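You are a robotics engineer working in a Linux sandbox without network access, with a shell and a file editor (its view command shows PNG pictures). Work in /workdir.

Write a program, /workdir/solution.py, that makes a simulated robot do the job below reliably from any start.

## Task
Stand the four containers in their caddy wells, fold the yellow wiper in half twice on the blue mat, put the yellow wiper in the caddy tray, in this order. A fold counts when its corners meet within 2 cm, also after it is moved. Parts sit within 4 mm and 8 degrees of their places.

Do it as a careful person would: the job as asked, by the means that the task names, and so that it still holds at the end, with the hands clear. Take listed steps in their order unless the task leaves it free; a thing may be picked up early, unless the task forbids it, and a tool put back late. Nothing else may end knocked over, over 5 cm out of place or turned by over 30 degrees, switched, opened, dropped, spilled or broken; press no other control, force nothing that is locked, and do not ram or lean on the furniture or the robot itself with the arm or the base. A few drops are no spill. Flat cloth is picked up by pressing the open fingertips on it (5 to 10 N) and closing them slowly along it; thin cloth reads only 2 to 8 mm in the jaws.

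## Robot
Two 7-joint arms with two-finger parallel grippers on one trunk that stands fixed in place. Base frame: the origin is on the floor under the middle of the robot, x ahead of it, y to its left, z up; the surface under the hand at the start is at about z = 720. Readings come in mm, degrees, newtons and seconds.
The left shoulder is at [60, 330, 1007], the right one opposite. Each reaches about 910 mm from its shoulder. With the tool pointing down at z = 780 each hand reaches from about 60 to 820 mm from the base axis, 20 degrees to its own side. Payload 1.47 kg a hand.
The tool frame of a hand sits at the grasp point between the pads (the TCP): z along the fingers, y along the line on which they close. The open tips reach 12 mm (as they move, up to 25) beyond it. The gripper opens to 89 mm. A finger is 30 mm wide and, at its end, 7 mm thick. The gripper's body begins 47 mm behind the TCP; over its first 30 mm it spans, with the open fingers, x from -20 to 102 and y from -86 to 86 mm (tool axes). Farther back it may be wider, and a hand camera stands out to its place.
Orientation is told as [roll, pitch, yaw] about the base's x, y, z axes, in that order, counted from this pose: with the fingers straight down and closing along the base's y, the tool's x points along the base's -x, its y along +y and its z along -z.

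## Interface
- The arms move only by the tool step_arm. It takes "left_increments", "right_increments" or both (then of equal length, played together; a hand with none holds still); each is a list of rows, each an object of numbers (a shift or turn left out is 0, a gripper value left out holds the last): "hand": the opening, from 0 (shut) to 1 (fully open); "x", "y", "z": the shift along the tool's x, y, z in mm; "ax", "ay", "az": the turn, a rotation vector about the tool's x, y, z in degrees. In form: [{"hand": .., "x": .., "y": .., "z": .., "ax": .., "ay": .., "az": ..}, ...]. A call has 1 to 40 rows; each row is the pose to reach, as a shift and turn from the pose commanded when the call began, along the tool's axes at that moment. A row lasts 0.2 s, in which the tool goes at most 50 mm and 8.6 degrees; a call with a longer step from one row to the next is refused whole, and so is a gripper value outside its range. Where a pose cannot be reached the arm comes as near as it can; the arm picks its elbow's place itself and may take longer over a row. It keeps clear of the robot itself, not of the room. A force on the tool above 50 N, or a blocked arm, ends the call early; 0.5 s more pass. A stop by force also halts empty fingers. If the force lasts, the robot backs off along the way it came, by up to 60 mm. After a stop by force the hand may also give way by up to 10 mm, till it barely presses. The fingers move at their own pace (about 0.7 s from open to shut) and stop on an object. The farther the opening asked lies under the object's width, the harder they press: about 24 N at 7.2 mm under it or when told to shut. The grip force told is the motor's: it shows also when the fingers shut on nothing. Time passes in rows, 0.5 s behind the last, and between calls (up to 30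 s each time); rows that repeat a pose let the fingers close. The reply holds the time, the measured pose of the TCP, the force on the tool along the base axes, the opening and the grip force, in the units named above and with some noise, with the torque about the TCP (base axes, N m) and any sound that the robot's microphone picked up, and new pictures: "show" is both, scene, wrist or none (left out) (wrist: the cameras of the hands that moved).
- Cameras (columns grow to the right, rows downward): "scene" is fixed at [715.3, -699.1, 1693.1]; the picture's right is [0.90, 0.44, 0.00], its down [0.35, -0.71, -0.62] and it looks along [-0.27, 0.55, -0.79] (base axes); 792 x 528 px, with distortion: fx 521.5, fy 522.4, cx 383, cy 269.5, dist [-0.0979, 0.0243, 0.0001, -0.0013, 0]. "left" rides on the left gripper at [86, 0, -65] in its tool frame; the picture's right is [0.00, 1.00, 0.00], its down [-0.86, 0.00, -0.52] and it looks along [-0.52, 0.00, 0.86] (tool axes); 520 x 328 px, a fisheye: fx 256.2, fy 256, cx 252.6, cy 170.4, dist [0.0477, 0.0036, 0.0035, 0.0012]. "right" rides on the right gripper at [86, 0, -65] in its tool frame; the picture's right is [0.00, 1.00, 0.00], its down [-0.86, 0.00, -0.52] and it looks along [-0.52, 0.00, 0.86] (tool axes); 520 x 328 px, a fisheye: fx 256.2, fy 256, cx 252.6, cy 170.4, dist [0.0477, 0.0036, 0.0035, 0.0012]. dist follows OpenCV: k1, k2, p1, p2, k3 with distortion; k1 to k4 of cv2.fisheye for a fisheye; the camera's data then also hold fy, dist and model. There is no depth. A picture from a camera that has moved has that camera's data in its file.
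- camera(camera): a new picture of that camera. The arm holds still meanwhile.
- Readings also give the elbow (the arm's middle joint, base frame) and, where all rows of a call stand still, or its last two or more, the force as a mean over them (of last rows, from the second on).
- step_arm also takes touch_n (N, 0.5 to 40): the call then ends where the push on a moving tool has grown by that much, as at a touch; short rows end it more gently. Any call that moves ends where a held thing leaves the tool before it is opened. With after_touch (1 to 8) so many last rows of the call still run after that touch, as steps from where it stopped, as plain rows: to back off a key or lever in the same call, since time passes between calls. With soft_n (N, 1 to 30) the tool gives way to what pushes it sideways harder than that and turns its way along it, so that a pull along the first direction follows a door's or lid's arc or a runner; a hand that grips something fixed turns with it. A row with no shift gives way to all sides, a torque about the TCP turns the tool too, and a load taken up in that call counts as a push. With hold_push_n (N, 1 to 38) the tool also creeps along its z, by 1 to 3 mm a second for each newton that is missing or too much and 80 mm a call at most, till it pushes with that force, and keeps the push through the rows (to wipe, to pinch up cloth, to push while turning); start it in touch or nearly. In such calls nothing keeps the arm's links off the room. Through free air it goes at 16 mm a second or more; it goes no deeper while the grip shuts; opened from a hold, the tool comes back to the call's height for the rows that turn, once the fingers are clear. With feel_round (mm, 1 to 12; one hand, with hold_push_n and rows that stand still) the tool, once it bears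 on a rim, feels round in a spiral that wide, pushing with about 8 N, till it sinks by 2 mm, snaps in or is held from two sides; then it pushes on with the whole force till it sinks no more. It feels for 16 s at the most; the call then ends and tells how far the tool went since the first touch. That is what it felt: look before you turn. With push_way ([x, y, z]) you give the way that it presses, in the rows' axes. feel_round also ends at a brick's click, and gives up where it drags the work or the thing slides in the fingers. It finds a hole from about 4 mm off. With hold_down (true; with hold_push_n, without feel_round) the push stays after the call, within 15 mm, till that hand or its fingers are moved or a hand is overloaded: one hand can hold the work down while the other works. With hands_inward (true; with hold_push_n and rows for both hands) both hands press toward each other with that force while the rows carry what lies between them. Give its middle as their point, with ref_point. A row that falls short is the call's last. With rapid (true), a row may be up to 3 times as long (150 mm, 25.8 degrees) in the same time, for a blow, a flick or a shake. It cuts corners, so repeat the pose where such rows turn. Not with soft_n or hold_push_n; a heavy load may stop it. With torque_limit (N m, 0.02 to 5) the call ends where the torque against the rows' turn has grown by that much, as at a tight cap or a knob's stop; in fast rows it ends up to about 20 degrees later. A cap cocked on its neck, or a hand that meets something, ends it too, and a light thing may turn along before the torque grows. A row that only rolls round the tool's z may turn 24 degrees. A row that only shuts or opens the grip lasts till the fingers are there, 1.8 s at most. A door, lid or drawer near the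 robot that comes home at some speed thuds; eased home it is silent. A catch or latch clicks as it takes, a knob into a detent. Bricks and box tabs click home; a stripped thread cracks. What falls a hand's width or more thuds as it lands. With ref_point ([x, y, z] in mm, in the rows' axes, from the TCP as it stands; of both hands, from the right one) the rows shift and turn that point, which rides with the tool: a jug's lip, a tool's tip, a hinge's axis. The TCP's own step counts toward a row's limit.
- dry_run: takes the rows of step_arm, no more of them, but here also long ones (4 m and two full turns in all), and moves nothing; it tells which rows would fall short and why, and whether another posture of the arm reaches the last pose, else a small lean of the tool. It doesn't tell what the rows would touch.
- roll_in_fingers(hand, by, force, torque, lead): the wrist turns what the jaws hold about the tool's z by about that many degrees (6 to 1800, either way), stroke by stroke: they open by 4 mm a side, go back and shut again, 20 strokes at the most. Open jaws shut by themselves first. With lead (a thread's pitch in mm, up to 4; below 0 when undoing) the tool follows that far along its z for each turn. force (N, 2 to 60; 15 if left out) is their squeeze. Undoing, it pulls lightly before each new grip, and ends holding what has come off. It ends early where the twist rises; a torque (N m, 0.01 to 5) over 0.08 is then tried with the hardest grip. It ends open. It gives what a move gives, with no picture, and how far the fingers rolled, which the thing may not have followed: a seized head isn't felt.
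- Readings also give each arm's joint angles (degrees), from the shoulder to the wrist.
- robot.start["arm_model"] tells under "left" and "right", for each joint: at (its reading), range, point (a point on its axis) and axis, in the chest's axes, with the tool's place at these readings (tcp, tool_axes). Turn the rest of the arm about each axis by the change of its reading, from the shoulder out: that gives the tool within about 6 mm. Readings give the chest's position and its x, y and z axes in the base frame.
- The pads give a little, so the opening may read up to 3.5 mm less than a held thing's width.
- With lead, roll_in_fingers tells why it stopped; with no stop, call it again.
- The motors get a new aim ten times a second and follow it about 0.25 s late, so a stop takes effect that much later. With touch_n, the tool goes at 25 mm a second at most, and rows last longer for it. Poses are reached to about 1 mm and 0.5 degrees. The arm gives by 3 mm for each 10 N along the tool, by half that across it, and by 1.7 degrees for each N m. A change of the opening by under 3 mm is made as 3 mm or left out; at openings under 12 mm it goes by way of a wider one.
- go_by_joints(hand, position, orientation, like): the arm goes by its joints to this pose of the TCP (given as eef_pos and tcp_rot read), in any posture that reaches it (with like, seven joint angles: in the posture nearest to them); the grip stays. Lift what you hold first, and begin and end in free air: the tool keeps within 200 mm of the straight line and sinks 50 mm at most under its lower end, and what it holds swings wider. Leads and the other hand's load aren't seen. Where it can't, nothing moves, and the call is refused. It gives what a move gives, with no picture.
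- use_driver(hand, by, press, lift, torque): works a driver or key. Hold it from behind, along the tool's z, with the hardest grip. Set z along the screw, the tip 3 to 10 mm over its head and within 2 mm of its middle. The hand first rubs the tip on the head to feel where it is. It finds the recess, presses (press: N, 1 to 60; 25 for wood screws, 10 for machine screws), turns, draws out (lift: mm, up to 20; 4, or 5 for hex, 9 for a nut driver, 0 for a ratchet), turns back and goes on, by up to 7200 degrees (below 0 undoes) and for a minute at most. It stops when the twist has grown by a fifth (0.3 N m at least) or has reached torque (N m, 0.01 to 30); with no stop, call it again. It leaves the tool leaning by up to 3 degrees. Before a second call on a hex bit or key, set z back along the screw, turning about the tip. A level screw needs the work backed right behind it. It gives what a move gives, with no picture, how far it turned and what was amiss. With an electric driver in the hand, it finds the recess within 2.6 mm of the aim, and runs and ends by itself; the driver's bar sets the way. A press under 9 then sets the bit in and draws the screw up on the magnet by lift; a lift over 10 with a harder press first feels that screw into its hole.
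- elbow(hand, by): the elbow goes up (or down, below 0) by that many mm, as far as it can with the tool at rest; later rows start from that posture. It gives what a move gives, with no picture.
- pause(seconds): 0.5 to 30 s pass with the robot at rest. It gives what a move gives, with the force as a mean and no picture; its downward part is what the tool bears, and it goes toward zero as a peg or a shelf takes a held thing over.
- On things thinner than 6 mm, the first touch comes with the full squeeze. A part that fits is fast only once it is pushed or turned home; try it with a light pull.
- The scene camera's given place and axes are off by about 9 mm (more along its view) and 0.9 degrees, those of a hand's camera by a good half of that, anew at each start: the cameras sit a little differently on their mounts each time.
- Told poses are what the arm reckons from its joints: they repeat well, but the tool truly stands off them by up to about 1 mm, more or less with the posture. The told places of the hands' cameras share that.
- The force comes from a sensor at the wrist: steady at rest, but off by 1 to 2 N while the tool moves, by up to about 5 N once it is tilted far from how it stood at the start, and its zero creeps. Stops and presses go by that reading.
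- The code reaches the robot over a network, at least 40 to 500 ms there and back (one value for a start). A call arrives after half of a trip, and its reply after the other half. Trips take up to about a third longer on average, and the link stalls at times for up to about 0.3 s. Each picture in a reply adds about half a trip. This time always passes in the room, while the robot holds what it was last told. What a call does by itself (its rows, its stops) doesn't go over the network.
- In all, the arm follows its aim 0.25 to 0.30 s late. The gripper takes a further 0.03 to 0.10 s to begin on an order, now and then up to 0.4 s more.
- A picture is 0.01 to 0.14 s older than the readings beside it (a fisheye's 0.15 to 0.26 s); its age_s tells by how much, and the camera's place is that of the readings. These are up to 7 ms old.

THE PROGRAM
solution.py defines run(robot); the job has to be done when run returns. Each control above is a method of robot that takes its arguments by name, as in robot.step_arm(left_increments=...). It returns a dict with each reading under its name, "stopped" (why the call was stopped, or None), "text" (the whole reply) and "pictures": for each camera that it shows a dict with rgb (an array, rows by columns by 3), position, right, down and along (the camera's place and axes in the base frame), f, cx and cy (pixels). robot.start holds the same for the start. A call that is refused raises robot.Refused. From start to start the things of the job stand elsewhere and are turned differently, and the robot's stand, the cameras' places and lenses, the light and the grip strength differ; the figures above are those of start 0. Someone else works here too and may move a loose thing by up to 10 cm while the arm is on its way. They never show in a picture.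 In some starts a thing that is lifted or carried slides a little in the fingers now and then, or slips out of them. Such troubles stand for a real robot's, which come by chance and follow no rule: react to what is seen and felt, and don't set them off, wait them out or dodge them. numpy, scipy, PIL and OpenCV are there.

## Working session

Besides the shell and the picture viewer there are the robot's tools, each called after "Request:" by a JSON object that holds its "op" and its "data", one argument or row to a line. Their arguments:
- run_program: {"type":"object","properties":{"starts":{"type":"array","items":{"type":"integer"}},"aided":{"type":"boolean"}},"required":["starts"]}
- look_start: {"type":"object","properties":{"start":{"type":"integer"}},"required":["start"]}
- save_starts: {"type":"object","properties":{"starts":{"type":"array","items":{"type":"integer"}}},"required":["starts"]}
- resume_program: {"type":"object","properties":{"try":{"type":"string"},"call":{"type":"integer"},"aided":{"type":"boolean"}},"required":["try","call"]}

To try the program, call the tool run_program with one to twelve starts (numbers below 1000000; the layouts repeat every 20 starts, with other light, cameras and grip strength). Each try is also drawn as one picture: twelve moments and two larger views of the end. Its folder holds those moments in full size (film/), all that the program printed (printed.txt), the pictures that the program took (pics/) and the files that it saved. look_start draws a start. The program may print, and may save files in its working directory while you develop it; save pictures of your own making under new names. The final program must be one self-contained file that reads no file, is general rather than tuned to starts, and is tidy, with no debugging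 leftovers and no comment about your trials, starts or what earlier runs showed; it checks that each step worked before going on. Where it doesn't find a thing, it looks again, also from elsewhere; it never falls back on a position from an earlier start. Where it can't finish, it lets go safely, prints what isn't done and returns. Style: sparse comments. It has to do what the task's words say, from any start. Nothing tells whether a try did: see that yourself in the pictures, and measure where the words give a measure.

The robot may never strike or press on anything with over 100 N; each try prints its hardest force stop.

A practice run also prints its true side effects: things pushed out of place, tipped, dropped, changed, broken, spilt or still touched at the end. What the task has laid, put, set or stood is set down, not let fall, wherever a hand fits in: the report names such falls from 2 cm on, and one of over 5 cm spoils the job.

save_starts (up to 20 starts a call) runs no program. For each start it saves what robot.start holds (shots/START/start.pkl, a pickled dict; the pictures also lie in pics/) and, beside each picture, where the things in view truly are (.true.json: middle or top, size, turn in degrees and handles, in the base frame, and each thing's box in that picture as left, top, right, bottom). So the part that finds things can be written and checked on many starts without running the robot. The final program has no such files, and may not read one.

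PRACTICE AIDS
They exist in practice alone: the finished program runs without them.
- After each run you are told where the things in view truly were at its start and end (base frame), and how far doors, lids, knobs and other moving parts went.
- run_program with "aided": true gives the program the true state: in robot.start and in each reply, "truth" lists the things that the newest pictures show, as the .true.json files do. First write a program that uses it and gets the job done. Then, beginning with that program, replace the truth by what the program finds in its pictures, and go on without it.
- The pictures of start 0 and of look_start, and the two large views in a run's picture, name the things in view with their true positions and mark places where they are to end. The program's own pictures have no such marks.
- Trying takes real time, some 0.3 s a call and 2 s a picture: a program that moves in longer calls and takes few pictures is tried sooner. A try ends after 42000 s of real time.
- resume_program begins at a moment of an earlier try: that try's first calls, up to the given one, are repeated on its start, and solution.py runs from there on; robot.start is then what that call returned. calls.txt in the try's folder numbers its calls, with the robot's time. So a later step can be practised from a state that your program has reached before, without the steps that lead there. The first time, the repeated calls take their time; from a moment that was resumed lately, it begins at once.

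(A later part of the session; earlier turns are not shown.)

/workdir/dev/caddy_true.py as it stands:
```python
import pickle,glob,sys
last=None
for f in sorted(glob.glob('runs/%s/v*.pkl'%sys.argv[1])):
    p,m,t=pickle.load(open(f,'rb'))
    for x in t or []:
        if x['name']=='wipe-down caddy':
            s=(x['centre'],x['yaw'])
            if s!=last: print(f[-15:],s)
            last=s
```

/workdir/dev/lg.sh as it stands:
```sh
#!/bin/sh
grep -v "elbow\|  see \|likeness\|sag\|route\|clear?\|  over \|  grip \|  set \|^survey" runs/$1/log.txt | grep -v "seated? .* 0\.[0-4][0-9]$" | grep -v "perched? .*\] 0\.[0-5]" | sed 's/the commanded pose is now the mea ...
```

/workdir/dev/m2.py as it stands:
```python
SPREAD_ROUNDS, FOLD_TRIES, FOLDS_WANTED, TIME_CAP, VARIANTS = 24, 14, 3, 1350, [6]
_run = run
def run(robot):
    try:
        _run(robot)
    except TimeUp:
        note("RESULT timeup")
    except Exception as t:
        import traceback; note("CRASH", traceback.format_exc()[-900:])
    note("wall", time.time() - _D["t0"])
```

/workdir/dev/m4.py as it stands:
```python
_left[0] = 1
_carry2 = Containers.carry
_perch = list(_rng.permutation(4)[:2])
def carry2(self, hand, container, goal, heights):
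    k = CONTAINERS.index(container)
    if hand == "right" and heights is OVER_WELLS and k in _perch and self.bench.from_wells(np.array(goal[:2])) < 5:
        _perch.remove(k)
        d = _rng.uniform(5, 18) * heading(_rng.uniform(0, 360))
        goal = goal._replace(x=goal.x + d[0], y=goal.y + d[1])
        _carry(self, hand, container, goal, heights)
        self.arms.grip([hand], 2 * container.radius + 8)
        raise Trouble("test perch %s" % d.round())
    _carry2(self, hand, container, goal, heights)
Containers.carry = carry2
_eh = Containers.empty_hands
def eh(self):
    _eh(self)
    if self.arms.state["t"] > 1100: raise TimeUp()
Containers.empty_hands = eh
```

Request:
{"op": "run_program", "data": {
  "starts": [76,77,78,79,80,81,82,83,72,73,75,68],
  "aided": true
}}

```text
start 76: the program ran to its end; ended at 476 s after 259 calls; force stops 0; side effects: none; picture: runs/150_start76/film.png
truly, at the start (base frame, mm): rinse bottle middle [340.0, 244.0, 790.0], turned -40.0 degrees; swab canister middle [326.0, 451.0, 773.0], turned 107.0 degrees; duster can middle [446.0, 393.0, 782.0], turned -52.0 degrees; lens fluid vial middle [314.0, 178.0, 764.0], turned -99.0 degrees; yellow wiper middle [390.0, 19.0, 735.0], its own corners [[428.0, 70.0, 721.0], [482.0, 17.0, 740.0], [315.0, -55.0, 721.0], [341.0, 88.0, 721.0]], 29% lying open; blue mat top [430.0, 20.0, 720.0], turned -90.0 degrees; caddy tray top [370.0, -290.0, 724.0], turned -90.0 degrees; wipe-down caddy middle [406.0, -290.0, 737.0], turned -90.0 degrees; laser line leaflet middle [741.0, 0.0, 853.0], turned 90.0 degrees
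truly, at the end (base frame, mm): rinse bottle middle [511.0, -209.0, 794.0], turned -61.0 degrees; swab canister middle [510.0, -386.0, 777.0], turned 101.0 degrees; duster can middle [510.0, -327.0, 786.0], turned -15.0 degrees; lens fluid vial middle [510.0, -271.0, 768.0], turned -99.0 degrees; yellow wiper middle [390.0, 17.0, 734.0], its own corners [[430.0, 69.0, 721.0], [483.0, 15.0, 738.0], [315.0, -55.0, 721.0], [341.0, 88.0, 721.0]], 29% lying open; blue mat top [430.0, 20.0, 720.0], turned -90.0 degrees; caddy tray top [370.0, -290.0, 724.0], turned -90.0 degrees; wipe-down caddy middle [406.0, -290.0, 737.0], turned -90.0 degrees
Not done: the wiper does not lie folded in the tray.

start 77: the program ran to its end; ended at 764 s after 332 calls; force stops 0; side effects: none; picture: runs/150_start77/film.png
truly, at the start (base frame, mm): rinse bottle middle [724.0, 423.0, 790.0], turned -171.0 degrees; swab canister middle [587.0, 311.0, 773.0], turned -24.0 degrees; duster can middle [563.0, 140.0, 782.0], turned -151.0 degrees; lens fluid vial middle [467.0, 288.0, 764.0], turned -84.0 degrees; yellow wiper middle [460.0, -71.0, 735.0], its own corners [[490.0, -8.0, 721.0], [555.0, -80.0, 732.0], [378.0, -155.0, 721.0], [401.0, 9.0, 721.0]], 33% lying open; blue mat top [530.0, -30.0, 720.0], turned -90.0 degrees; caddy tray top [470.0, -340.0, 724.0], turned -90.0 degrees; wipe-down caddy middle [506.0, -340.0, 737.0], turned -90.0 degrees
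truly, at the end (base frame, mm): rinse bottle middle [609.0, -258.0, 794.0], turned 85.0 degrees; swab canister middle [610.0, -437.0, 777.0], turned -25.0 degrees; duster can middle [610.0, -377.0, 786.0], turned -131.0 degrees; lens fluid vial middle [610.0, -320.0, 768.0], turned 153.0 degrees; yellow wiper middle [460.0, -71.0, 735.0], its own corners [[490.0, -8.0, 721.0], [555.0, -80.0, 732.0], [378.0, -155.0, 721.0], [401.0, 9.0, 721.0]], 33% lying open; blue mat top [530.0, -30.0, 720.0], turned -90.0 degrees; caddy tray top [470.0, -340.0, 724.0], turned -90.0 degrees; wipe-down caddy middle [506.0, -340.0, 737.0], turned -90.0 degrees
Not done: the wiper does not lie folded in the tray.

start 78: the program ran to its end; ended at 513 s after 268 calls; force stops 0; side effects: none; picture: runs/150_start78/film.png
truly, at the start (base frame, mm): rinse bottle middle [529.0, 176.0, 790.0], turned 44.0 degrees; swab canister middle [480.0, 388.0, 773.0], turned -3.0 degrees; duster can middle [272.0, 334.0, 782.0], turned -44.0 degrees; lens fluid vial middle [305.0, 150.0, 764.0], turned 95.0 degrees; yellow wiper middle [376.0, -117.0, 736.0], its own corners [[411.0, -73.0, 721.0], [469.0, -144.0, 736.0], [277.0, -194.0, 721.0], [353.0, -42.0, 721.0]], 29% lying open; blue mat top [430.0, -80.0, 720.0], turned -90.0 degrees; caddy tray top [370.0, -390.0, 724.0], turned -90.0 degrees; laser line leaflet middle [741.0, -100.0, 853.0], turned 90.0 degrees; wipe-down caddy middle [406.0, -390.0, 737.0], turned -90.0 degrees
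truly, at the end (base frame, mm): rinse bottle middle [510.0, -309.0, 794.0], turned 44.0 degrees; swab canister middle [510.0, -488.0, 777.0], turned -4.0 degrees; duster can middle [509.0, -428.0, 786.0], turned 14.0 degrees; lens fluid vial middle [510.0, -370.0, 768.0], turned 21.0 degrees; yellow wiper middle [364.0, -112.0, 733.0], its own corners [[413.0, -66.0, 721.0], [466.0, -122.0, 747.0], [274.0, -203.0, 721.0], [331.0, -33.0, 721.0]], 29% lying open; blue mat top [430.0, -80.0, 720.0], turned -90.0 degrees; caddy tray top [370.0, -390.0, 724.0], turned -90.0 degrees; wipe-down caddy middle [406.0, -390.0, 737.0], turned -90.0 degrees
Not done: the wiper does not lie folded in the tray.

start 79: the program ran to its end; ended at 1163 s after 512 calls; force stops 0; side effects: none; picture: runs/150_start79/film.png
truly, at the start (base frame, mm): rinse bottle middle [611.0, 225.0, 790.0], turned 47.0 degrees; swab canister middle [396.0, 7.0, 773.0], turned -69.0 degrees; duster can middle [412.0, 257.0, 782.0], turned 147.0 degrees; lens fluid vial middle [278.0, 313.0, 764.0], turned -142.0 degrees; yellow wiper middle [387.0, -151.0, 736.0], its own corners [[418.0, -104.0, 721.0], [475.0, -167.0, 734.0], [302.0, -249.0, 721.0], [351.0, -72.0, 721.0]], 30% lying open; blue mat top [430.0, -130.0, 720.0], turned -90.0 degrees; caddy tray top [370.0, -440.0, 724.0], turned -90.0 degrees; wipe-down caddy middle [406.0, -440.0, 737.0], turned -90.0 degrees; laser line leaflet middle [741.0, -150.0, 853.0], turned 90.0 degrees
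truly, at the end (base frame, mm): rinse bottle middle [512.0, -275.0, 794.0], turned 40.0 degrees; swab canister middle [552.0, -448.0, 777.0], turned -54.0 degrees; duster can middle [762.0, -370.0, 743.0], turned -144.0 degrees; lens fluid vial middle [526.0, -334.0, 768.0], turned -160.0 degrees; yellow wiper middle [387.0, -151.0, 736.0], its own corners [[418.0, -104.0, 721.0], [475.0, -167.0, 734.0], [302.0, -249.0, 721.0], [351.0, -72.0, 721.0]], 30% lying open; blue mat top [430.0, -130.0, 720.0], turned -90.0 degrees; caddy tray top [394.0, -387.0, 724.0], turned -77.0 degrees; wipe-down caddy middle [429.0, -378.0, 737.0], turned -77.0 degrees; laser line leaflet middle [741.0, -150.0, 853.0], turned 90.0 degrees; slide mount middle [891.0, -430.0, 756.0], turned 180.0 degrees; cradle mount middle [953.0, -430.0, 758.0], turned 90.0 degrees; post socket middle [960.0, -520.0, 741.0], turned 90.0 degrees; slide mount middle [1015.0, -430.0, 756.0], turned 180.0 degrees

start 80: the program ran to its end; ended at 559 s after 328 calls; force stops 0; side effects: none; picture: runs/150_start80/film.png
truly, at the start (base frame, mm): rinse bottle middle [641.0, 405.0, 790.0], turned -30.0 degrees; swab canister middle [596.0, 254.0, 773.0], turned 19.0 degrees; duster can middle [476.0, 356.0, 782.0], turned 165.0 degrees; lens fluid vial middle [564.0, 187.0, 764.0], turned -22.0 degrees; yellow wiper middle [467.0, 45.0, 735.0], its own corners [[489.0, 86.0, 721.0], [565.0, 67.0, 740.0], [402.0, -49.0, 721.0], [407.0, 104.0, 721.0]], 30% lying open; blue mat top [480.0, 20.0, 720.0], turned -90.0 degrees; caddy tray top [420.0, -290.0, 724.0], turned -90.0 degrees; wipe-down caddy middle [456.0, -290.0, 737.0], turned -90.0 degrees
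truly, at the end (base frame, mm): rinse bottle middle [559.0, -208.0, 794.0], turned -44.0 degrees; swab canister middle [559.0, -387.0, 777.0], turned 21.0 degrees; duster can middle [560.0, -327.0, 786.0], turned 166.0 degrees; lens fluid vial middle [561.0, -270.0, 768.0], turned 128.0 degrees; yellow wiper middle [470.0, 43.0, 734.0], its own corners [[495.0, 81.0, 721.0], [573.0, 62.0, 729.0], [403.0, -52.0, 721.0], [407.0, 104.0, 721.0]], 31% lying open; blue mat top [480.0, 20.0, 720.0], turned -90.0 degrees; caddy tray top [420.0, -290.0, 724.0], turned -90.0 degrees; wipe-down caddy middle [456.0, -290.0, 737.0], turned -90.0 degrees
Not done: the wiper does not lie folded in the tray.

start 81: the program ran to its end; ended at 896 s after 376 calls; force stops 0; side effects: wk tube on the floor; picture: runs/150_start81/film.png
truly, at the start (base frame, mm): rinse bottle middle [343.0, 126.0, 790.0], turned -60.0 degrees; swab canister middle [566.0, 89.0, 773.0], turned -132.0 degrees; duster can middle [453.0, 232.0, 782.0], turned -147.0 degrees; lens fluid vial middle [318.0, 339.0, 764.0], turned -117.0 degrees; yellow wiper middle [400.0, -111.0, 734.0], its own corners [[453.0, -55.0, 721.0], [497.0, -142.0, 741.0], [294.0, -183.0, 721.0], [370.0, -31.0, 721.0]], 31% lying open; blue mat top [430.0, -80.0, 720.0], turned -90.0 degrees; caddy tray top [370.0, -390.0, 724.0], turned -90.0 degrees; wipe-down caddy middle [406.0, -390.0, 737.0], turned -90.0 degrees; laser line leaflet middle [741.0, -100.0, 853.0], turned 90.0 degrees; slide mount middle [891.0, -380.0, 756.0], turned 180.0 degrees
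truly, at the end (base frame, mm): rinse bottle middle [511.0, -309.0, 794.0], turned -114.0 degrees; duster can middle [510.0, -427.0, 786.0], turned -147.0 degrees; lens fluid vial middle [510.0, -371.0, 768.0], turned -118.0 degrees; yellow wiper middle [400.0, -111.0, 734.0], its own corners [[453.0, -55.0, 721.0], [497.0, -142.0, 741.0], [294.0, -183.0, 721.0], [370.0, -31.0, 721.0]], 31% lying open; blue mat top [430.0, -80.0, 720.0], turned -90.0 degrees; caddy tray top [370.0, -390.0, 724.0], turned -90.0 degrees; wipe-down caddy middle [406.0, -390.0, 737.0], turned -90.0 degrees
Not done: the swab canister does not stand in its well; the wiper does not lie folded in the tray.

start 82: the program ran to its end; ended at 1058 s after 497 calls; force stops 0; side effects: none; picture: runs/150_start82/film.png
truly, at the start (base frame, mm): rinse bottle middle [534.0, 233.0, 790.0], turned 167.0 degrees; swab canister middle [510.0, 351.0, 773.0], turned 172.0 degrees; duster can middle [476.0, 4.0, 782.0], turned 101.0 degrees; lens fluid vial middle [697.0, 252.0, 764.0], turned -51.0 degrees; yellow wiper middle [505.0, -146.0, 736.0], its own corners [[585.0, -83.0, 721.0], [602.0, -179.0, 734.0], [393.0, -183.0, 721.0], [498.0, -63.0, 721.0]], 31% lying open; blue mat top [530.0, -130.0, 720.0], turned -90.0 degrees; caddy tray top [470.0, -440.0, 724.0], turned -90.0 degrees; wipe-down caddy middle [506.0, -440.0, 737.0], turned -90.0 degrees; laser line leaflet middle [841.0, -150.0, 853.0], turned 90.0 degrees
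truly, at the end (base frame, mm): rinse bottle middle [610.0, -358.0, 794.0], turned 144.0 degrees; swab canister middle [610.0, -536.0, 777.0], turned 139.0 degrees; duster can middle [611.0, -477.0, 786.0], turned 93.0 degrees; lens fluid vial middle [611.0, -421.0, 768.0], turned -51.0 degrees; yellow wiper middle [506.0, -144.0, 733.0], its own corners [[593.0, -86.0, 721.0], [613.0, -156.0, 725.0], [392.0, -185.0, 721.0], [497.0, -63.0, 721.0]], 31% lying open; blue mat top [530.0, -130.0, 720.0], turned -90.0 degrees; caddy tray top [470.0, -440.0, 724.0], turned -90.0 degrees; wipe-down caddy middle [506.0, -440.0, 737.0], turned -90.0 degrees
Not done: the wiper does not lie folded in the tray.

start 83: the program ran to its end; ended at 1352 s after 627 calls; force stops 0; side effects: none; picture: runs/150_start83/film.png
truly, at the start (base frame, mm): rinse bottle middle [569.0, 283.0, 790.0], turned 109.0 degrees; swab canister middle [333.0, 131.0, 773.0], turned -21.0 degrees; duster can middle [370.0, 259.0, 782.0], turned 65.0 degrees; lens fluid vial middle [484.0, 249.0, 764.0], turned -131.0 degrees; yellow wiper middle [445.0, -79.0, 733.0], its own corners [[469.0, -35.0, 721.0], [539.0, -48.0, 736.0], [379.0, -173.0, 722.0], [384.0, -20.0, 721.0]], 29% lying open; blue mat top [480.0, -80.0, 720.0], turned -90.0 degrees; caddy tray top [420.0, -390.0, 724.0], turned -90.0 degrees; wipe-down caddy middle [456.0, -390.0, 737.0], turned -90.0 degrees; laser line leaflet middle [791.0, -100.0, 853.0], turned 90.0 degrees
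truly, at the end (base frame, mm): rinse bottle middle [550.0, -328.0, 794.0], turned -179.0 degrees; swab canister middle [541.0, -505.0, 777.0], turned 130.0 degrees; duster can middle [544.0, -446.0, 786.0], turned -66.0 degrees; lens fluid vial middle [547.0, -389.0, 768.0], turned 155.0 degrees; yellow wiper middle [443.0, -78.0, 733.0], its own corners [[469.0, -33.0, 721.0], [539.0, -48.0, 735.0], [398.0, -206.0, 721.0], [375.0, -14.0, 721.0]], 33% lying open; blue mat top [480.0, -80.0, 720.0], turned -90.0 degrees; caddy tray top [406.0, -402.0, 724.0], turned -93.0 degrees; wipe-down caddy middle [442.0, -404.0, 737.0], turned -93.0 degrees
Not done: the wiper does not lie folded in the tray.

start 72: the program ran to its end; ended at 1099 s after 515 calls; force stops 0; side effects: none; picture: runs/150_start72/film.png
truly, at the start (base frame, mm): rinse bottle middle [627.0, 77.0, 790.0], turned -165.0 degrees; swab canister middle [665.0, 244.0, 773.0], turned -160.0 degrees; duster can middle [514.0, 211.0, 782.0], turned -150.0 degrees; lens fluid vial middle [526.0, 380.0, 764.0], turned -162.0 degrees; yellow wiper middle [501.0, -25.0, 735.0], its own corners [[545.0, 47.0, 721.0], [588.0, -50.0, 729.0], [402.0, -99.0, 722.0], [487.0, 52.0, 722.0]], 29% lying open; blue mat top [580.0, -80.0, 720.0], turned -90.0 degrees; caddy tray top [520.0, -390.0, 724.0], turned -90.0 degrees; wipe-down caddy middle [556.0, -390.0, 737.0], turned -90.0 degrees; laser line leaflet middle [891.0, -100.0, 853.0], turned 90.0 degrees
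truly, at the end (base frame, mm): rinse bottle middle [661.0, -311.0, 794.0], turned 12.0 degrees; swab canister middle [660.0, -489.0, 777.0], turned -161.0 degrees; duster can middle [660.0, -429.0, 786.0], turned -102.0 degrees; lens fluid vial middle [660.0, -371.0, 768.0], turned -117.0 degrees; yellow wiper middle [501.0, -25.0, 735.0], its own corners [[545.0, 47.0, 721.0], [588.0, -50.0, 729.0], [402.0, -99.0, 722.0], [487.0, 52.0, 722.0]], 29% lying open; blue mat top [580.0, -80.0, 720.0], turned -90.0 degrees; caddy tray top [520.0, -392.0, 724.0], turned -90.0 degrees; wipe-down caddy middle [556.0, -392.0, 737.0], turned -90.0 degrees
Not done: the wiper does not lie folded in the tray.

start 73: the program ran to its end; ended at 702 s after 398 calls; force stops 0; side effects: none; picture: runs/150_start73/film.png
truly, at the start (base frame, mm): rinse bottle middle [541.0, 324.0, 790.0], turned 76.0 degrees; swab canister middle [665.0, 438.0, 773.0], turned 163.0 degrees; duster can middle [573.0, 107.0, 782.0], turned 47.0 degrees; lens fluid vial middle [525.0, 190.0, 764.0], turned 122.0 degrees; yellow wiper middle [642.0, -35.0, 736.0], its own corners [[656.0, 39.0, 721.0], [734.0, -16.0, 743.0], [582.0, -142.0, 721.0], [589.0, 25.0, 721.0]], 29% lying open; blue mat top [630.0, -30.0, 720.0], turned -90.0 degrees; caddy tray top [570.0, -340.0, 724.0], turned -90.0 degrees; wipe-down caddy middle [606.0, -340.0, 737.0], turned -90.0 degrees
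truly, at the end (base frame, mm): rinse bottle middle [698.0, -255.0, 794.0], turned 82.0 degrees; swab canister middle [699.0, -432.0, 777.0], turned 158.0 degrees; duster can middle [698.0, -372.0, 786.0], turned 10.0 degrees; lens fluid vial middle [698.0, -316.0, 768.0], turned 137.0 degrees; yellow wiper middle [642.0, -35.0, 736.0], its own corners [[656.0, 39.0, 721.0], [734.0, -16.0, 743.0], [582.0, -142.0, 721.0], [589.0, 25.0, 721.0]], 29% lying open; blue mat top [630.0, -30.0, 720.0], turned -90.0 degrees; caddy tray top [558.0, -337.0, 724.0], turned -90.0 degrees; wipe-down caddy middle [594.0, -337.0, 737.0], turned -90.0 degrees
Not done: the wiper does not lie folded in the tray.

start 75: the program ran to its end; ended at 563 s after 303 calls; force stops 0; side effects: none; picture: runs/150_start75/film.png
truly, at the start (base frame, mm): rinse bottle middle [551.0, 261.0, 790.0], turned 93.0 degrees; swab canister middle [402.0, 114.0, 773.0], turned -44.0 degrees; duster can middle [542.0, 188.0, 782.0], turned -153.0 degrees; lens fluid vial middle [307.0, 248.0, 764.0], turned 148.0 degrees; yellow wiper middle [467.0, -33.0, 734.0], its own corners [[512.0, 5.0, 721.0], [570.0, -52.0, 736.0], [359.0, -89.0, 722.0], [457.0, 53.0, 721.0]], 31% lying open; blue mat top [480.0, -30.0, 720.0], turned -90.0 degrees; caddy tray top [420.0, -340.0, 724.0], turned -90.0 degrees; wipe-down caddy middle [456.0, -340.0, 737.0], turned -90.0 degrees; laser line leaflet middle [791.0, -50.0, 853.0], turned 90.0 degrees
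truly, at the end (base frame, mm): rinse bottle middle [560.0, -258.0, 794.0], turned 72.0 degrees; swab canister middle [559.0, -438.0, 777.0], turned -45.0 degrees; duster can middle [560.0, -377.0, 786.0], turned -22.0 degrees; lens fluid vial middle [561.0, -321.0, 768.0], turned 148.0 degrees; yellow wiper middle [467.0, -32.0, 734.0], its own corners [[512.0, 6.0, 721.0], [574.0, -43.0, 724.0], [358.0, -89.0, 721.0], [457.0, 53.0, 721.0]], 31% lying open; blue mat top [480.0, -30.0, 720.0], turned -90.0 degrees; caddy tray top [420.0, -341.0, 724.0], turned -90.0 degrees; wipe-down caddy middle [456.0, -341.0, 737.0], turned -90.0 degrees
Not done: the wiper does not lie folded in the tray.

start 68: the program ran to its end; ended at 519 s after 322 calls; force stops 0; side effects: none; picture: runs/150_start68/film.png
truly, at the start (base frame, mm): rinse bottle middle [385.0, 395.0, 790.0], turned 132.0 degrees; swab canister middle [558.0, 196.0, 773.0], turned -23.0 degrees; duster can middle [613.0, 354.0, 782.0], turned -7.0 degrees; lens fluid vial middle [450.0, 501.0, 764.0], turned -173.0 degrees; yellow wiper middle [450.0, 49.0, 735.0], its own corners [[500.0, 98.0, 721.0], [548.0, 21.0, 739.0], [340.0, -13.0, 721.0], [441.0, 128.0, 721.0]], 30% lying open; blue mat top [430.0, 20.0, 720.0], turned -90.0 degrees; caddy tray top [370.0, -290.0, 724.0], turned -90.0 degrees; wipe-down caddy middle [406.0, -290.0, 737.0], turned -90.0 degrees
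truly, at the end (base frame, mm): rinse bottle middle [511.0, -209.0, 794.0], turned -48.0 degrees; swab canister middle [511.0, -388.0, 777.0], turned 30.0 degrees; duster can middle [511.0, -328.0, 786.0], turned -27.0 degrees; lens fluid vial middle [511.0, -272.0, 768.0], turned 127.0 degrees; yellow wiper middle [450.0, 47.0, 735.0], its own corners [[500.0, 98.0, 721.0], [548.0, 21.0, 739.0], [340.0, -13.0, 722.0], [448.0, 111.0, 721.0]], 28% lying open; blue mat top [430.0, 20.0, 720.0], turned -90.0 degrees; caddy tray top [370.0, -291.0, 724.0], turned -90.0 degrees; wipe-down caddy middle [406.0, -291.0, 737.0], turned -90.0 degrees
Not done: the wiper does not lie folded in the tray.
```

```bash
cd /workdir && wc -l src/*.py dev/m2.py dev/m3.py dev/m4.py dev/dbg.py && cat mk.sh && dev/lg.sh 150_start79 | cut -c1-220 | head -150
```

```text
   286 src/p1_base.py
   468 src/p2_vision.py
   672 src/p3_bench.py
   658 src/p4_cloth.py
    10 dev/m2.py
    30 dev/m3.py
    19 dev/m4.py
   123 dev/dbg.py
  2266 total
#!/bin/sh
cd /workdir; cat src/p*.py dev/dbg.py "$@" > solution.py; python3 -m py_compile solution.py
STAND swab canister 20.70
 near swab canister [395.4 8.3] 0.97 ('v8', [-0.6, 1.3]) yaw 270.00 gap 68.71
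 caddy [ 0.5 -0.7 -0. ] 0.43
 down True [ 0.2 0.1 -0.4 0.2 0.1 0.2] [ 0.3 -0.3 0.2]
STAND rinse bottle 56.30
 near rinse bottle [611.7 226.9] 0.93 ('v14', [0.7, 1.9]) yaw 30.00 gap 9.67
 near rinse bottle [534.1 148.5] 0.99 ('v19', [0.1, -0.5]) yaw 270.00 gap 70.17
 SHORT stopped in row 7 (right hand): the held thing left the tool; [[382, 551, 1020, 180, 0, 0], [526, -50, 884, 270, 0, 0]] t 105.40
TROUBLE a move ended early (stopped in row 7 (right hand): the held thing left the tool; the comma L [526.2 -49.6 884. 269.7 0.2 0. ] 105.40
 lying? rinse bottle [425.5 12.6] 176.00 0.99 ('v23', [1.5, -0.4])
STAND duster can 121.80
 near duster can [412.1 258.3] 0.83 ('v25', [0.1, 1.3]) yaw 270.00 gap 81.30
TROUBLE test drop at [ 505. -445.] L [ 508.4 -475.8 880.2 269.6 -0.2 0.2] 153.30
 lying? duster can [352.4 492.5] -3.00 0.00 ('v32', [-409.6, 862.5])
 lying? duster can [ 761.4 -368.7] 291.00 0.89 ('v34', [-0.6, 1.3])
STAND lens fluid vial 209.40
 near lens fluid vial [277.5 314.8] 0.93 ('v36', [-0.5, 1.8]) yaw 270.00 gap 100.00
TROUBLE test perch [8. 6.] L [ 517.9 -413.6 869.2 269.8 0. 0. ] 235.70
 lying? lens fluid vial [ 336. -347.] 195.00 1.00 ('v41', [1.0, 1.0])
STAND lens fluid vial 252.50
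 lying? lens fluid vial [ 335. -347.] 195.00 1.00 ('v42', [-0.0, 1.0])
 LAY right [ 335. -347. 752. 195. 0. 0.] 3.00 [420. 150. 748. 135. 0. 0.] 10
 SHORT stopped in row 2 (right hand): the held thing left the tool; [[380, 550, 1020, 180, 0, 0], [334, -347, 804, 195, 0, 0]] t 271.30
TROUBLE a move ended early (stopped in row 2 (right hand): the held thing left the tool; the comma L [ 333.8 -347.3 803.7 194.8 0. 0.2] 271.30
 lying? lens fluid vial [ 336. -345.] 194.00 1.00 ('v44', [-0.0, 2.0])
STAND lens fluid vial 286.00
 lying? lens fluid vial [ 335. -346.] 195.00 1.00 ('v45', [-1.0, 1.0])
 LAY right [ 354.3 -340.8 752. 195. 0. 0. ] 5.92 [434.1 135.9 748. 135. 0. 0. ] 10
 lying? lens fluid vial [421.5 150.6] 134.00 0.99 ('v46', [0.5, -1.4])
 SHORT stopped in row 1 (right hand): the held thing left the tool; [[381, 550, 1019, 180, 0, 0], [404, 170, 819, 134, 45, 0]] t 349.50
TROUBLE a move ended early (stopped in row 1 (right hand): the held thing left the tool; the comma L [403.8 169.8 819. 134.3 45.1 0.2] 349.50
 lying? lens fluid vial [427.1 144.7] 134.00 0.98 ('v48', [1.1, -1.3])
 caddy [-1.4 4.9 -0.6] 0.04
 caddy anew [24.4 52.9 12.9] 0.86
 caddy [ 0.2 -0.9 0.1] 0.82
 propped? duster can [ 722.6 -326.4 776.1] [-55.2 8. 83. ] 1.15 ('v52', [-73.8, 48.6])
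 lying? duster can [ 538.6 -396.7] 104.00 0.24 ('v52', [-223.4, -26.7])
 lying? duster can [416.7 491.6] 181.00 0.00 ('v57', [-345.3, 861.6])
 lying? duster can [ 755.5 -356.4] 112.00 0.87 ('v59', [-6.5, 13.6])
 lying? rinse bottle [425.5 12.6] 176.00 0.99 ('v61', [1.5, -0.4])
STAND duster can 461.90
 lying? duster can [ 728.8 -340.6] 40.00 0.49 ('v62', [-33.2, 29.4])
TROUBLE the duster can does not lie where it was seen L [ 600.6 -365.6 900.1 115.6 -20.5 -9.7] 472.40
 lying? duster can [ 756.2 -356.9] 110.00 1.00 ('v64', [-5.8, 13.1])
STAND rinse bottle 488.20
 lying? rinse bottle [426.3 12.5] 176.00 0.95 ('v65', [2.3, -0.5])
 LAY left [426.3 12.5 748.5 176. 0. 0. ] 12.50 [440. 30. 748.5 135. 0. 0. ] 10
 lying? rinse bottle [439. 29.] 135.00 0.96 ('v66', [-0.0, -2.0])
 near rinse bottle [436.4 31.6] 0.99 ('v68', [0.4, 0.6]) yaw 210.00 gap 77.26
 caddy [0.5 0.1 0.2] 0.35
 down True [ 0.1 -0.2 4.4 0.2 0.1 0. ] [ 0.9 0.1 -2.4]
STAND lens fluid vial 589.40
 lying? lens fluid vial [426.1 144.7] 134.00 1.00 ('v73', [0.1, -1.3])
 SHORT stopped in row 5 (right hand): the held thing left the tool; [[379, 549, 1022, 180, 0, 0], [408, 163, 820, 134, 45, 0]] t 615.80
TROUBLE a move ended early (stopped in row 5 (right hand): the held thing left the tool; the comma L [408. 163. 819.6 134. 44.8 -0.1] 615.80
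 lying? lens fluid vial [502. 191.] 131.00 0.99 ('v75', [2.0, -1.0])
STAND duster can 633.00
 lying? duster can [ 741.1 -329.9] 213.00 0.56 ('v76', [-20.9, 40.1])
TROUBLE the duster can does not lie where it was seen L [ 600.6 -366.1 900.5 113.6 -21.3 -8.9] 643.40
 lying? lens fluid vial [501.1 192.7] 132.00 0.98 ('v78', [1.1, 0.7])
 lying? duster can [ 756.5 -356.1] 109.00 0.99 ('v80', [-5.5, 13.9])
STAND duster can 675.50
 lying? duster can [ 758.8 -319.4] 31.00 0.66 ('v81', [-3.2, 50.6])
TROUBLE the duster can does not lie where it was seen L [ 600. -365. 900.2 112.4 -21.1 -8.7] 682.70
 lying? duster can [ 761.4 -367.6] 290.00 0.82 ('v83', [-0.6, 2.4])
STAND lens fluid vial 699.00
 lying? lens fluid vial [501.1 190.7] 132.00 1.00 ('v84', [1.1, -1.3])
 near lens fluid vial [471.5 226.6] 0.91 ('v86', [-0.5, 1.6]) yaw 270.00 gap 100.00
 caddy [ 0.1 -0.3 0. ] 0.53
 down True [ 0.1 -0.2 0.7 0. 0. -0.1] [ 1.3 -0.1 0.2]
STAND duster can 770.60
 lying? duster can [ 755.6 -351.3] 106.00 0.62 ('v91', [-6.4, 18.7])
TROUBLE the duster can does not lie where it was seen L [ 599.7 -377.6 899. 114. -20.6 -10.8] 772.60
 lying? duster can [ 755.9 -356.3] 111.00 0.87 ('v93', [-6.1, 13.7])
STAND duster can 789.90
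 lying? duster can [ 743.2 -330.6] 36.00 0.49 ('v94', [-18.8, 39.4])
TROUBLE the duster can does not lie where it was seen L [ 599.8 -365.7 899.6 114.7 -20.6 -9.5] 797.20
 caddy [-0.5 1.4 0.2] 0.58
 caddy [-0.4 0.2 0.2] 0.59
 propped? duster can [ 719.1 -329. 784. ] [-53.7 28.3 79.5] 1.16 ('v98', [-76.4, 58.7])
 lying? duster can [ 510. -334.9] 287.00 0.27 ('v98', [-252.0, 35.1])
 lying? duster can [466.7 491.6] 181.00 0.00 ('v103', [-295.3, 861.6])
 lying? duster can [ 757.1 -356.7] 110.00 0.86 ('v105', [-4.9, 13.3])
STAND duster can 868.90
 lying? duster can [ 742. -328.7] 213.00 0.59 ('v106', [-20.0, 41.3])
TROUBLE the duster can does not lie where it was seen L [ 600.4 -366.7 899.9 114.1 -20.7 -10. ] 876.60
 lying? duster can [ 510. -334.6] 287.00 0.24 ('v108', [-252.0, 35.4])
STAND duster can 891.20
TROUBLE the duster can is not where it was seen L [ 483.1 -279.6 899.9 159.8 -0.1 0. ] 898.70
 lying? duster can [ 756.3 -357.1] 110.00 0.99 ('v111', [-5.7, 12.9])
STAND duster can 913.70
 lying? duster can [ 758.6 -319.4] 31.00 0.66 ('v112', [-3.4, 50.6])
TROUBLE the duster can does not lie where it was seen L [ 600.3 -367.4 900.4 113.5 -21.3 -9.1] 921.60
 lying? duster can [ 756.3 -357.1] 109.00 0.99 ('v114', [-5.7, 12.9])
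STAND duster can 938.50
 lying? duster can [ 757.6 -320.4] 31.00 0.65 ('v115', [-4.4, 49.6])
TROUBLE the duster can does not lie where it was seen L [ 599.1 -367.3 900.1 112.5 -21.3 -8.8] 946.20
 lying? duster can [ 756.6 -357.2] 111.00 0.82 ('v117', [-5.4, 12.8])
STAND duster can 963.00
 lying? duster can [ 759.9 -318.4] 32.00 0.66 ('v118', [-2.1, 51.6])
TROUBLE the duster can does not lie where it was seen L [ 599.7 -366.2 900.4 114.9 -20.8 -9.9] 970.90
 lying? duster can [ 756.9 -356.5] 110.00 0.87 ('v120', [-5.1, 13.5])
STAND duster can 987.40
 lying? duster can [ 741.8 -329.6] 214.00 0.58 ('v121', [-20.2, 40.4])
TROUBLE the duster can does not lie where it was seen L [ 600.2 -366. 900.8 113.8 -20.7 -10. ] 995.30
 caddy [-0.5 1. 0.3] 0.60
 caddy [-0.3 -0.1 0.2] 0.57
 propped? duster can [ 726.5 -323.4 766.7] [-55.2 11.3 82.6] 1.28 ('v125', [-70.0, 53.7])
 lying? duster can [ 509.7 -334.8] 287.00 0.22 ('v125', [-252.3, 35.2])
 lying? duster can [416.4 493.2] 179.00 0.23 ('v130', [-345.6, 863.2])
 lying? duster can [ 755.9 -356.2] 110.00 0.87 ('v132', [-6.1, 13.8])
STAND duster can 1067.40
 lying? duster can [ 728.2 -340.4] 40.00 0.50 ('v133', [-33.8, 29.6])
TROUBLE the duster can does not lie where it was seen L [ 599.2 -365.4 900.1 113.3 -21.3 -8.9] 1074.90
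 caddy [-0.4 0.6 0.2] 0.60
 caddy [-0.5 -0.3 0.2] 0.60
 propped? duster can [ 726.7 -324.5 767.3] [-55.8 12. 82.1] 1.29 ('v137', [-70.1, 53.0])
 lying? duster can [ 510.4 -335.8] 287.00 0.26 ('v137', [-251.6, 34.2])
 lying? duster can [369.7 492.8] -1.00 0.00 ('v142', [-392.3, 862.8])
 lying? duster can [ 757. -356.5] 110.00 0.87 ('v144', [-5.0, 13.5])
STAND duster can 1150.10
 lying? duster can [ 758.3 -319.7] 31.00 0.66 ('v145', [-3.7, 50.3])
TROUBLE the duster can does not lie where it was seen L [ 599.7 -366.5 900.7 113.4 -20.6 -9.4] 1158.20
CRASH File "solution.py", line 1340, in stand_up
 self.look_at_lying(container)
 ~~~~~~~~~~~~~~~~~~^^^^^^^^^^^
 File "solution.py", line 1278, in look_at_lying
 raise Trouble(f"the {container.name} does not lie where it was seen")
<run_path>.Trouble: the duster can does not lie where it was seen

During handling of the above exception, another exception occurred:

Traceback (most recent call last):
 File "solution.py", line 2235, in run
 _run(robot)
 ~~~~^^^^^^^
 File "solution.py", line 2078, in run
 do_job(bench, to_do)
 ~~~~~~^^^^^^^^^^^^^^
 File "solution.py", line 2063, in do_job
 containers.run()
 ~~~~~~~~~~~~~~^^
 File "solution.py", line 1425, in run
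 self.empty_hands()
 ~~~~~~~~~~~~~~~~^^
 File "solution.py", line 2255, in eh
 if self.arms.state["t"] > 1100: raise TimeUp()
 ^^^^^^^^^^^^^^
<run_path>.TimeUp
```

```bash
cd /workdir && python3 dev/caddy_true.py 150_start79 | head -40; cat src/p1_base.py
```

```text
9/v001_left.pkl ([406.0, -440.0, 737.0], -90.0)
/v027_right.pkl ([406.0, -441.0, 737.0], -90.0)
/v043_right.pkl ([410.0, -439.0, 737.0], -89.0)
9/v046_left.pkl ([430.0, -379.0, 737.0], -77.0)
/v091_right.pkl ([429.0, -378.0, 737.0], -77.0)
"""Stand four containers in their wells, fold the wiper twice and put it in the tray.

Lengths are in mm, angles in degrees, all in the base frame.
"""
import itertools
from collections import namedtuple
from contextlib import suppress

import cv2
import numpy as np
from scipy import ndimage
from scipy.optimize import least_squares, minimize
from scipy.spatial.transform import Rotation

HANDS = ("left", "right")
SIDE = {"left": 1, "right": -1}
OTHER = {"left": "right", "right": "left"}
SHOULDER = {"left": np.array([60.0, 330.0, 1007.0]), "right": np.array([60.0, -330.0, 1007.0])}
ARM_SPAN, WRIST_BACK, WRIST_SIDE = 649.0, 247.0, 76.0
CAMERA_MOUNT = np.array([86.0, 0.0, -65.0])
JAW_SPAN, FINGERTIP = 89.0, 24.0
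MAT_Z, MAT_DEPTH = 720.0, 410.0
VIEW_PITCH = 19.0

# A tool pose: yaw 0 has the camera on the robot's side, pitch tips the fingers toward the camera, roll sideways.
Pose = namedtuple("Pose", "x y z yaw pitch roll", defaults=(0.0, 0.0))


class Trouble(Exception):
    """A step did not work and may be tried again."""


def heading(angle):
    return np.array([np.cos(np.radians(angle)), np.sin(np.radians(angle))])


def bearing(v):
    return np.degrees(np.arctan2(v[1], v[0]))


def wrap(angle, period=360.0):
    return (angle + period / 2) % period - period / 2


def norm(v):
    return np.linalg.norm(v, axis=-1)


def unit(v):
    return v / max(norm(v), 1e-9)


def lift(xy, z):
    xy = np.asarray(xy, float)
    return np.concatenate([xy, np.broadcast_to(z, xy.shape[:-1])[..., None]], -1)


def tool_axes(yaw, pitch=0.0, roll=0.0):
    return Rotation.from_euler("xyz", [roll, pitch, yaw], degrees=True).as_matrix() @ np.diag([-1.0, 1.0, -1.0])


def turn_of(step):
    """At most how far the tool turns in a step from one pose to another."""
    return np.hypot(np.abs(step[..., 3]) + np.abs(step[..., 5]), step[..., 4])


def azimuth(hand, xy):
    return bearing(np.asarray(xy[:2]) - SHOULDER[hand][:2])


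def wrist_turn(hand, pose):
    """Turn of the last joint from its middle, which has the camera pointing away from the shoulder."""
    return wrap(pose.yaw - azimuth(hand, pose) - 180)


def wound(hand, pose):
    """The pose, its yaw counted the way round that keeps the wrist off its stops."""
    return pose._replace(yaw=azimuth(hand, pose) + 180 + wrist_turn(hand, pose))


def wrist(pose):
    return pose[:3] - WRIST_BACK * tool_axes(*pose[3:])[:, 2]


def arm_span(hand, pose):
    """The distance from the shoulder to the wrist."""
    along, q = tool_axes(*pose[3:])[:, 2], wrist(pose) - SHOULDER[hand]
    return np.hypot(q @ along, norm(q - (q @ along) * along) - WRIST_SIDE)


def reach_margin(hand, pose):
    return min(ARM_SPAN - arm_span(hand, pose), arm_span(hand, pose) - 170)


def reachable(hand, pose, margin=12.0, turn=155.0):
    return reach_margin(hand, pose) > margin and abs(wrist_turn(hand, pose)) < turn


def fingertips(pose):
    return pose[:3] + FINGERTIP * tool_axes(*pose[3:])[:, 2]


def tilted(pose, tilt):
    """The pose, tilted about the fingertips so that they point this way (degrees along x and y)."""
    axes = Rotation.from_rotvec([tilt[1], -tilt[0], 0], degrees=True).as_matrix() @ tool_axes(*pose[3:])
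    roll, pitch, yaw = Rotation.from_matrix(axes * [-1, 1, -1]).as_euler("xyz", degrees=True)
    return Pose(*(fingertips(pose) - FINGERTIP * axes[:, 2]), pose.yaw + wrap(yaw - pose.yaw), pitch, roll)


def over_mat(xy, height, yaw):
    """The upright pose that has the fingertips this high over the mat."""
    return Pose(xy[0], xy[1], MAT_Z + FINGERTIP + height, yaw)


def within_reach(hand, pose, least_span=205.0):
    """The pose, tilted as far as the arm needs to reach it."""
    for tilt in np.arange(0, 36, 1.0) * np.sign(arm_span(hand, pose) - ARM_SPAN / 2):
        found = tilted(pose, tilt * heading(azimuth(hand, pose)))
        if least_span < arm_span(hand, found) < ARM_SPAN - 15:
            break
    return found


def view_pose(xy, height, yaw, pitch=VIEW_PITCH):
    """The pose that puts the hand's camera this high over a point of the mat."""
    return Pose(*(lift(xy, MAT_Z + height) - tool_axes(yaw, pitch) @ CAMERA_MOUNT), yaw, pitch)


class View:
    """A fisheye picture with its camera; `mount` corrects the camera's told place and axes, `gain` its colour cast."""

    def __init__(self, picture, mount, gain):
        self.picture = picture
        self.rgb = (np.asarray(picture["rgb"]) * gain).astype(np.float32)
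        self.tones = cv2.GaussianBlur(np.log(self.rgb + 15), (0, 0), 0.8)
        self.remount(mount)

    def remount(self, mount):
        told = np.array([self.picture[k] for k in ("right", "down", "along")], float).T
        self.origin = np.array(self.picture["position"], float) + told @ mount[:3]
        self.axes = told @ Rotation.from_rotvec(mount[3:], degrees=True).as_matrix()

    def _radius(self, t):
        k, s = self.picture["dist"], t * t
        return t * (1 + s * (k[0] + s * (k[1] + s * (k[2] + s * k[3]))))

    def project(self, points):
        c, q = self.picture, (np.asarray(points, float) - self.origin) @ self.axes
        r = np.maximum(np.hypot(q[..., 0], q[..., 1]), 1e-9)
        scale = self._radius(np.arctan2(r, q[..., 2])) / r
        return q[..., :2] * scale[..., None] * [c["f"], c["fy"]] + [c["cx"], c["cy"]]

    def rays(self, pixels):
        c = self.picture
        q = (np.asarray(pixels, float) - [c["cx"], c["cy"]]) / [c["f"], c["fy"]]
        r = np.maximum(norm(q), 1e-9)
        grid = np.linspace(0, 1.5, 600)
        t = np.interp(r, self._radius(grid), grid)
        return lift(q * (np.sin(t) / r)[..., None], np.cos(t)) @ self.axes.T

    def on_plane(self, pixels, z):
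        d = self.rays(pixels)
        return self.origin[:2] + d[..., :2] * ((z - self.origin[2]) / np.minimum(d[..., 2], -1e-3))[..., None]

    def sees(self, points, border):
        uv = self.project(points)
        return np.all((uv > border) & (uv < np.array(self.rgb.shape[1::-1]) - border), -1)

    def sample(self, image, points):
        """The image's values at these points of the room, zero outside the picture."""
        uv = self.project(points)
        count = uv.size // 2
        padded = np.zeros((-(-count // 512) * 512, 2), np.float32)
        padded[:count] = uv.reshape(-1, 2)
        out = cv2.remap(image, padded.reshape(-1, 512, 2), None, cv2.INTER_LINEAR)
        return out.reshape((-1,) + image.shape[2:])[:count].reshape(uv.shape[:-1] + image.shape[2:])


class Arms:
    """Straight moves in the base frame, for one hand or both."""

    def __init__(self, robot):
        self.robot = robot
        self.state = robot.start

    def read(self, hand, name):
        return np.array(self.state[f"{hand}_{name}"], float)

    def frame(self, hand):
        roll, pitch, yaw = self.read(hand, "tcp_rot")
        return self.read(hand, "eef_pos"), tool_axes(yaw, pitch, roll)

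    def pose(self, hand):
        """The measured pose, its yaw counted the way that the wrist is wound."""
        position, (roll, pitch, yaw) = self.read(hand, "eef_pos"), self.read(hand, "tcp_rot")
        wound = azimuth(hand, position) + 180 + SIDE[hand] * self.read(hand, "joint angles")[6]
        return Pose(*position, wound + wrap(yaw - wound), pitch, roll)

    def width(self, hand):
        return float(self.read(hand, "grip_width"))

    def rows(self, hand, poses, opening=None):
        position, axes = self.frame(hand)
        rows = []
        for pose in poses:
            shift = axes.T @ (np.array(pose[:3]) - position)
            turn = Rotation.from_matrix(axes.T @ tool_axes(*pose[3:])).as_rotvec(degrees=True)
            rows.append(dict(zip(("x", "y", "z", "ax", "ay", "az"), map(float, [*shift, *turn]))))
            if opening is not None:
                rows[-1]["hand"] = float(np.clip(opening / JAW_SPAN, 0, 1))
        return rows

    def send(self, rows, **options):
        try:
            self.state = self.robot.step_arm(**{f"{h}_increments": r for h, r in rows.items()}, **options)
        except self.robot.Refused as refusal:
            raise Trouble(f"a move was refused ({refusal})") from refusal
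        short(self)  #D
        return self.state["stopped"]

    def play(self, tracks, opening=None, **options):
        """Pass through these poses, one a row, with rows put in where a step is too long."""
        paths = np.array([[self.pose(h), *track] for h, track in tracks.items()])
        paths[..., 3] = np.unwrap(paths[..., 3], period=360)
        steps = np.diff(paths, axis=1)
        parts = 1 + np.maximum(norm(steps[..., :3]) / 49.5, turn_of(steps) / 8.4).max(0).astype(int)
        paths = paths[:, :1] + np.cumsum(np.repeat(steps / parts[:, None], parts, 1), 1)
        for first in range(0, paths.shape[1], 40):
            stopped = self.send({h: self.rows(h, p[first:first + 40], opening) for h, p in zip(tracks, paths)}, **options)
            if stopped:
                return stopped
        return None

    def move(self, goals, speed=200.0, opening=None, rest=0, **options):
        """Go straight to the goals."""
        legs, steps = {}, 1
        for hand, goal in goals.items():
            legs[hand] = start, end = np.array([self.pose(hand), wound(hand, goal)])
            steps = max(steps, norm(end[:3] - start[:3]) / (0.2 * speed), turn_of(end - start) / 8)
        shares = np.r_[np.linspace(0, 1, int(np.ceil(steps)) + 1)[1:], np.ones(rest)]
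        return self.play({h: [Pose(*(a + (b - a) * s)) for s in shares] for h, (a, b) in legs.items()},
                         opening, **options)

    def go(self, goals, **options):
        stopped = self.move(goals, **options)
        short = [h for h, goal in goals.items() if norm(self.read(h, "eef_pos") - goal[:3]) > 8]
        if stopped or short:
            raise Trouble(f"a move ended early ({stopped or 'out of reach'})")

    def rise(self, hands, z, **options):
        low = {h: self.pose(h)._replace(z=z) for h in hands if self.pose(h).z < z - 2}
        low = {h: pose if reach_margin(h, pose) > 8 else within_reach(h, pose) for h, pose in low.items()}
        if low:
            self.move(low, **options)

    def grip(self, hands, opening):
        return self.send({h: [{"hand": float(np.clip(opening / JAW_SPAN, 0, 1))}] for h in hands})

    def feel_down(self, hand, z, force=4.0, speed=12.0):
        """Lower the hand to z or to a touch; tells whether it touched."""
        return bool(self.move({hand: self.pose(hand)._replace(z=z)}, speed=speed, touch_n=force))

    def raise_elbows(self, hands=HANDS):
        """Straight moves let the elbows sink sideways, where they meet the trunk or the other arm."""
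        for hand in hands:
            aside = (self.read(hand, "elbow") - SHOULDER[hand])[:2] @ heading(azimuth(hand, self.pose(hand)) + 90)
            if abs(aside) > 60:
                before = np.r_[self.pose(hand), self.state["t"]]  #D
                with suppress(self.robot.Refused):
                    self.state = self.robot.elbow(hand=hand, by=250)
                note("  elbow", hand, round(aside), round((self.read(hand, "elbow") - SHOULDER[hand])[:2] @ heading(azimuth(hand, self.pose(hand)) + 90)), np.r_[self.pose(hand), self.state["t"]] - before)  #D

    def park(self, hands):
        """Bring the hands to their own sides, with the elbows up."""
        homes = {h: Pose(380.0, 550.0 if h == "left" else -480.0, 1020.0, 180.0) for h in hands}
        away = [h for h in hands if norm(self.read(h, "eef_pos") - homes[h][:3]) > 10]
        self.rise(away, 930.0)
        if away:
            self.move({h: homes[h] for h in away}, speed=240)
        for hand in away:
            like = [-SIDE[hand] * azimuth(hand, homes[hand]), -20, 0, 125, 0, 75, 0]
            twisted = np.abs(self.read(hand, "joint angles") - like)
            if twisted[2] > 35 or twisted.max() > 70 or norm(self.read(hand, "eef_pos") - homes[hand][:3]) > 10:
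                with suppress(self.robot.Refused):
                    self.state = self.robot.go_by_joints(hand=hand, position=list(homes[hand][:3]),
                                                         orientation=[0, 0, 180], like=[float(a) for a in like])
```

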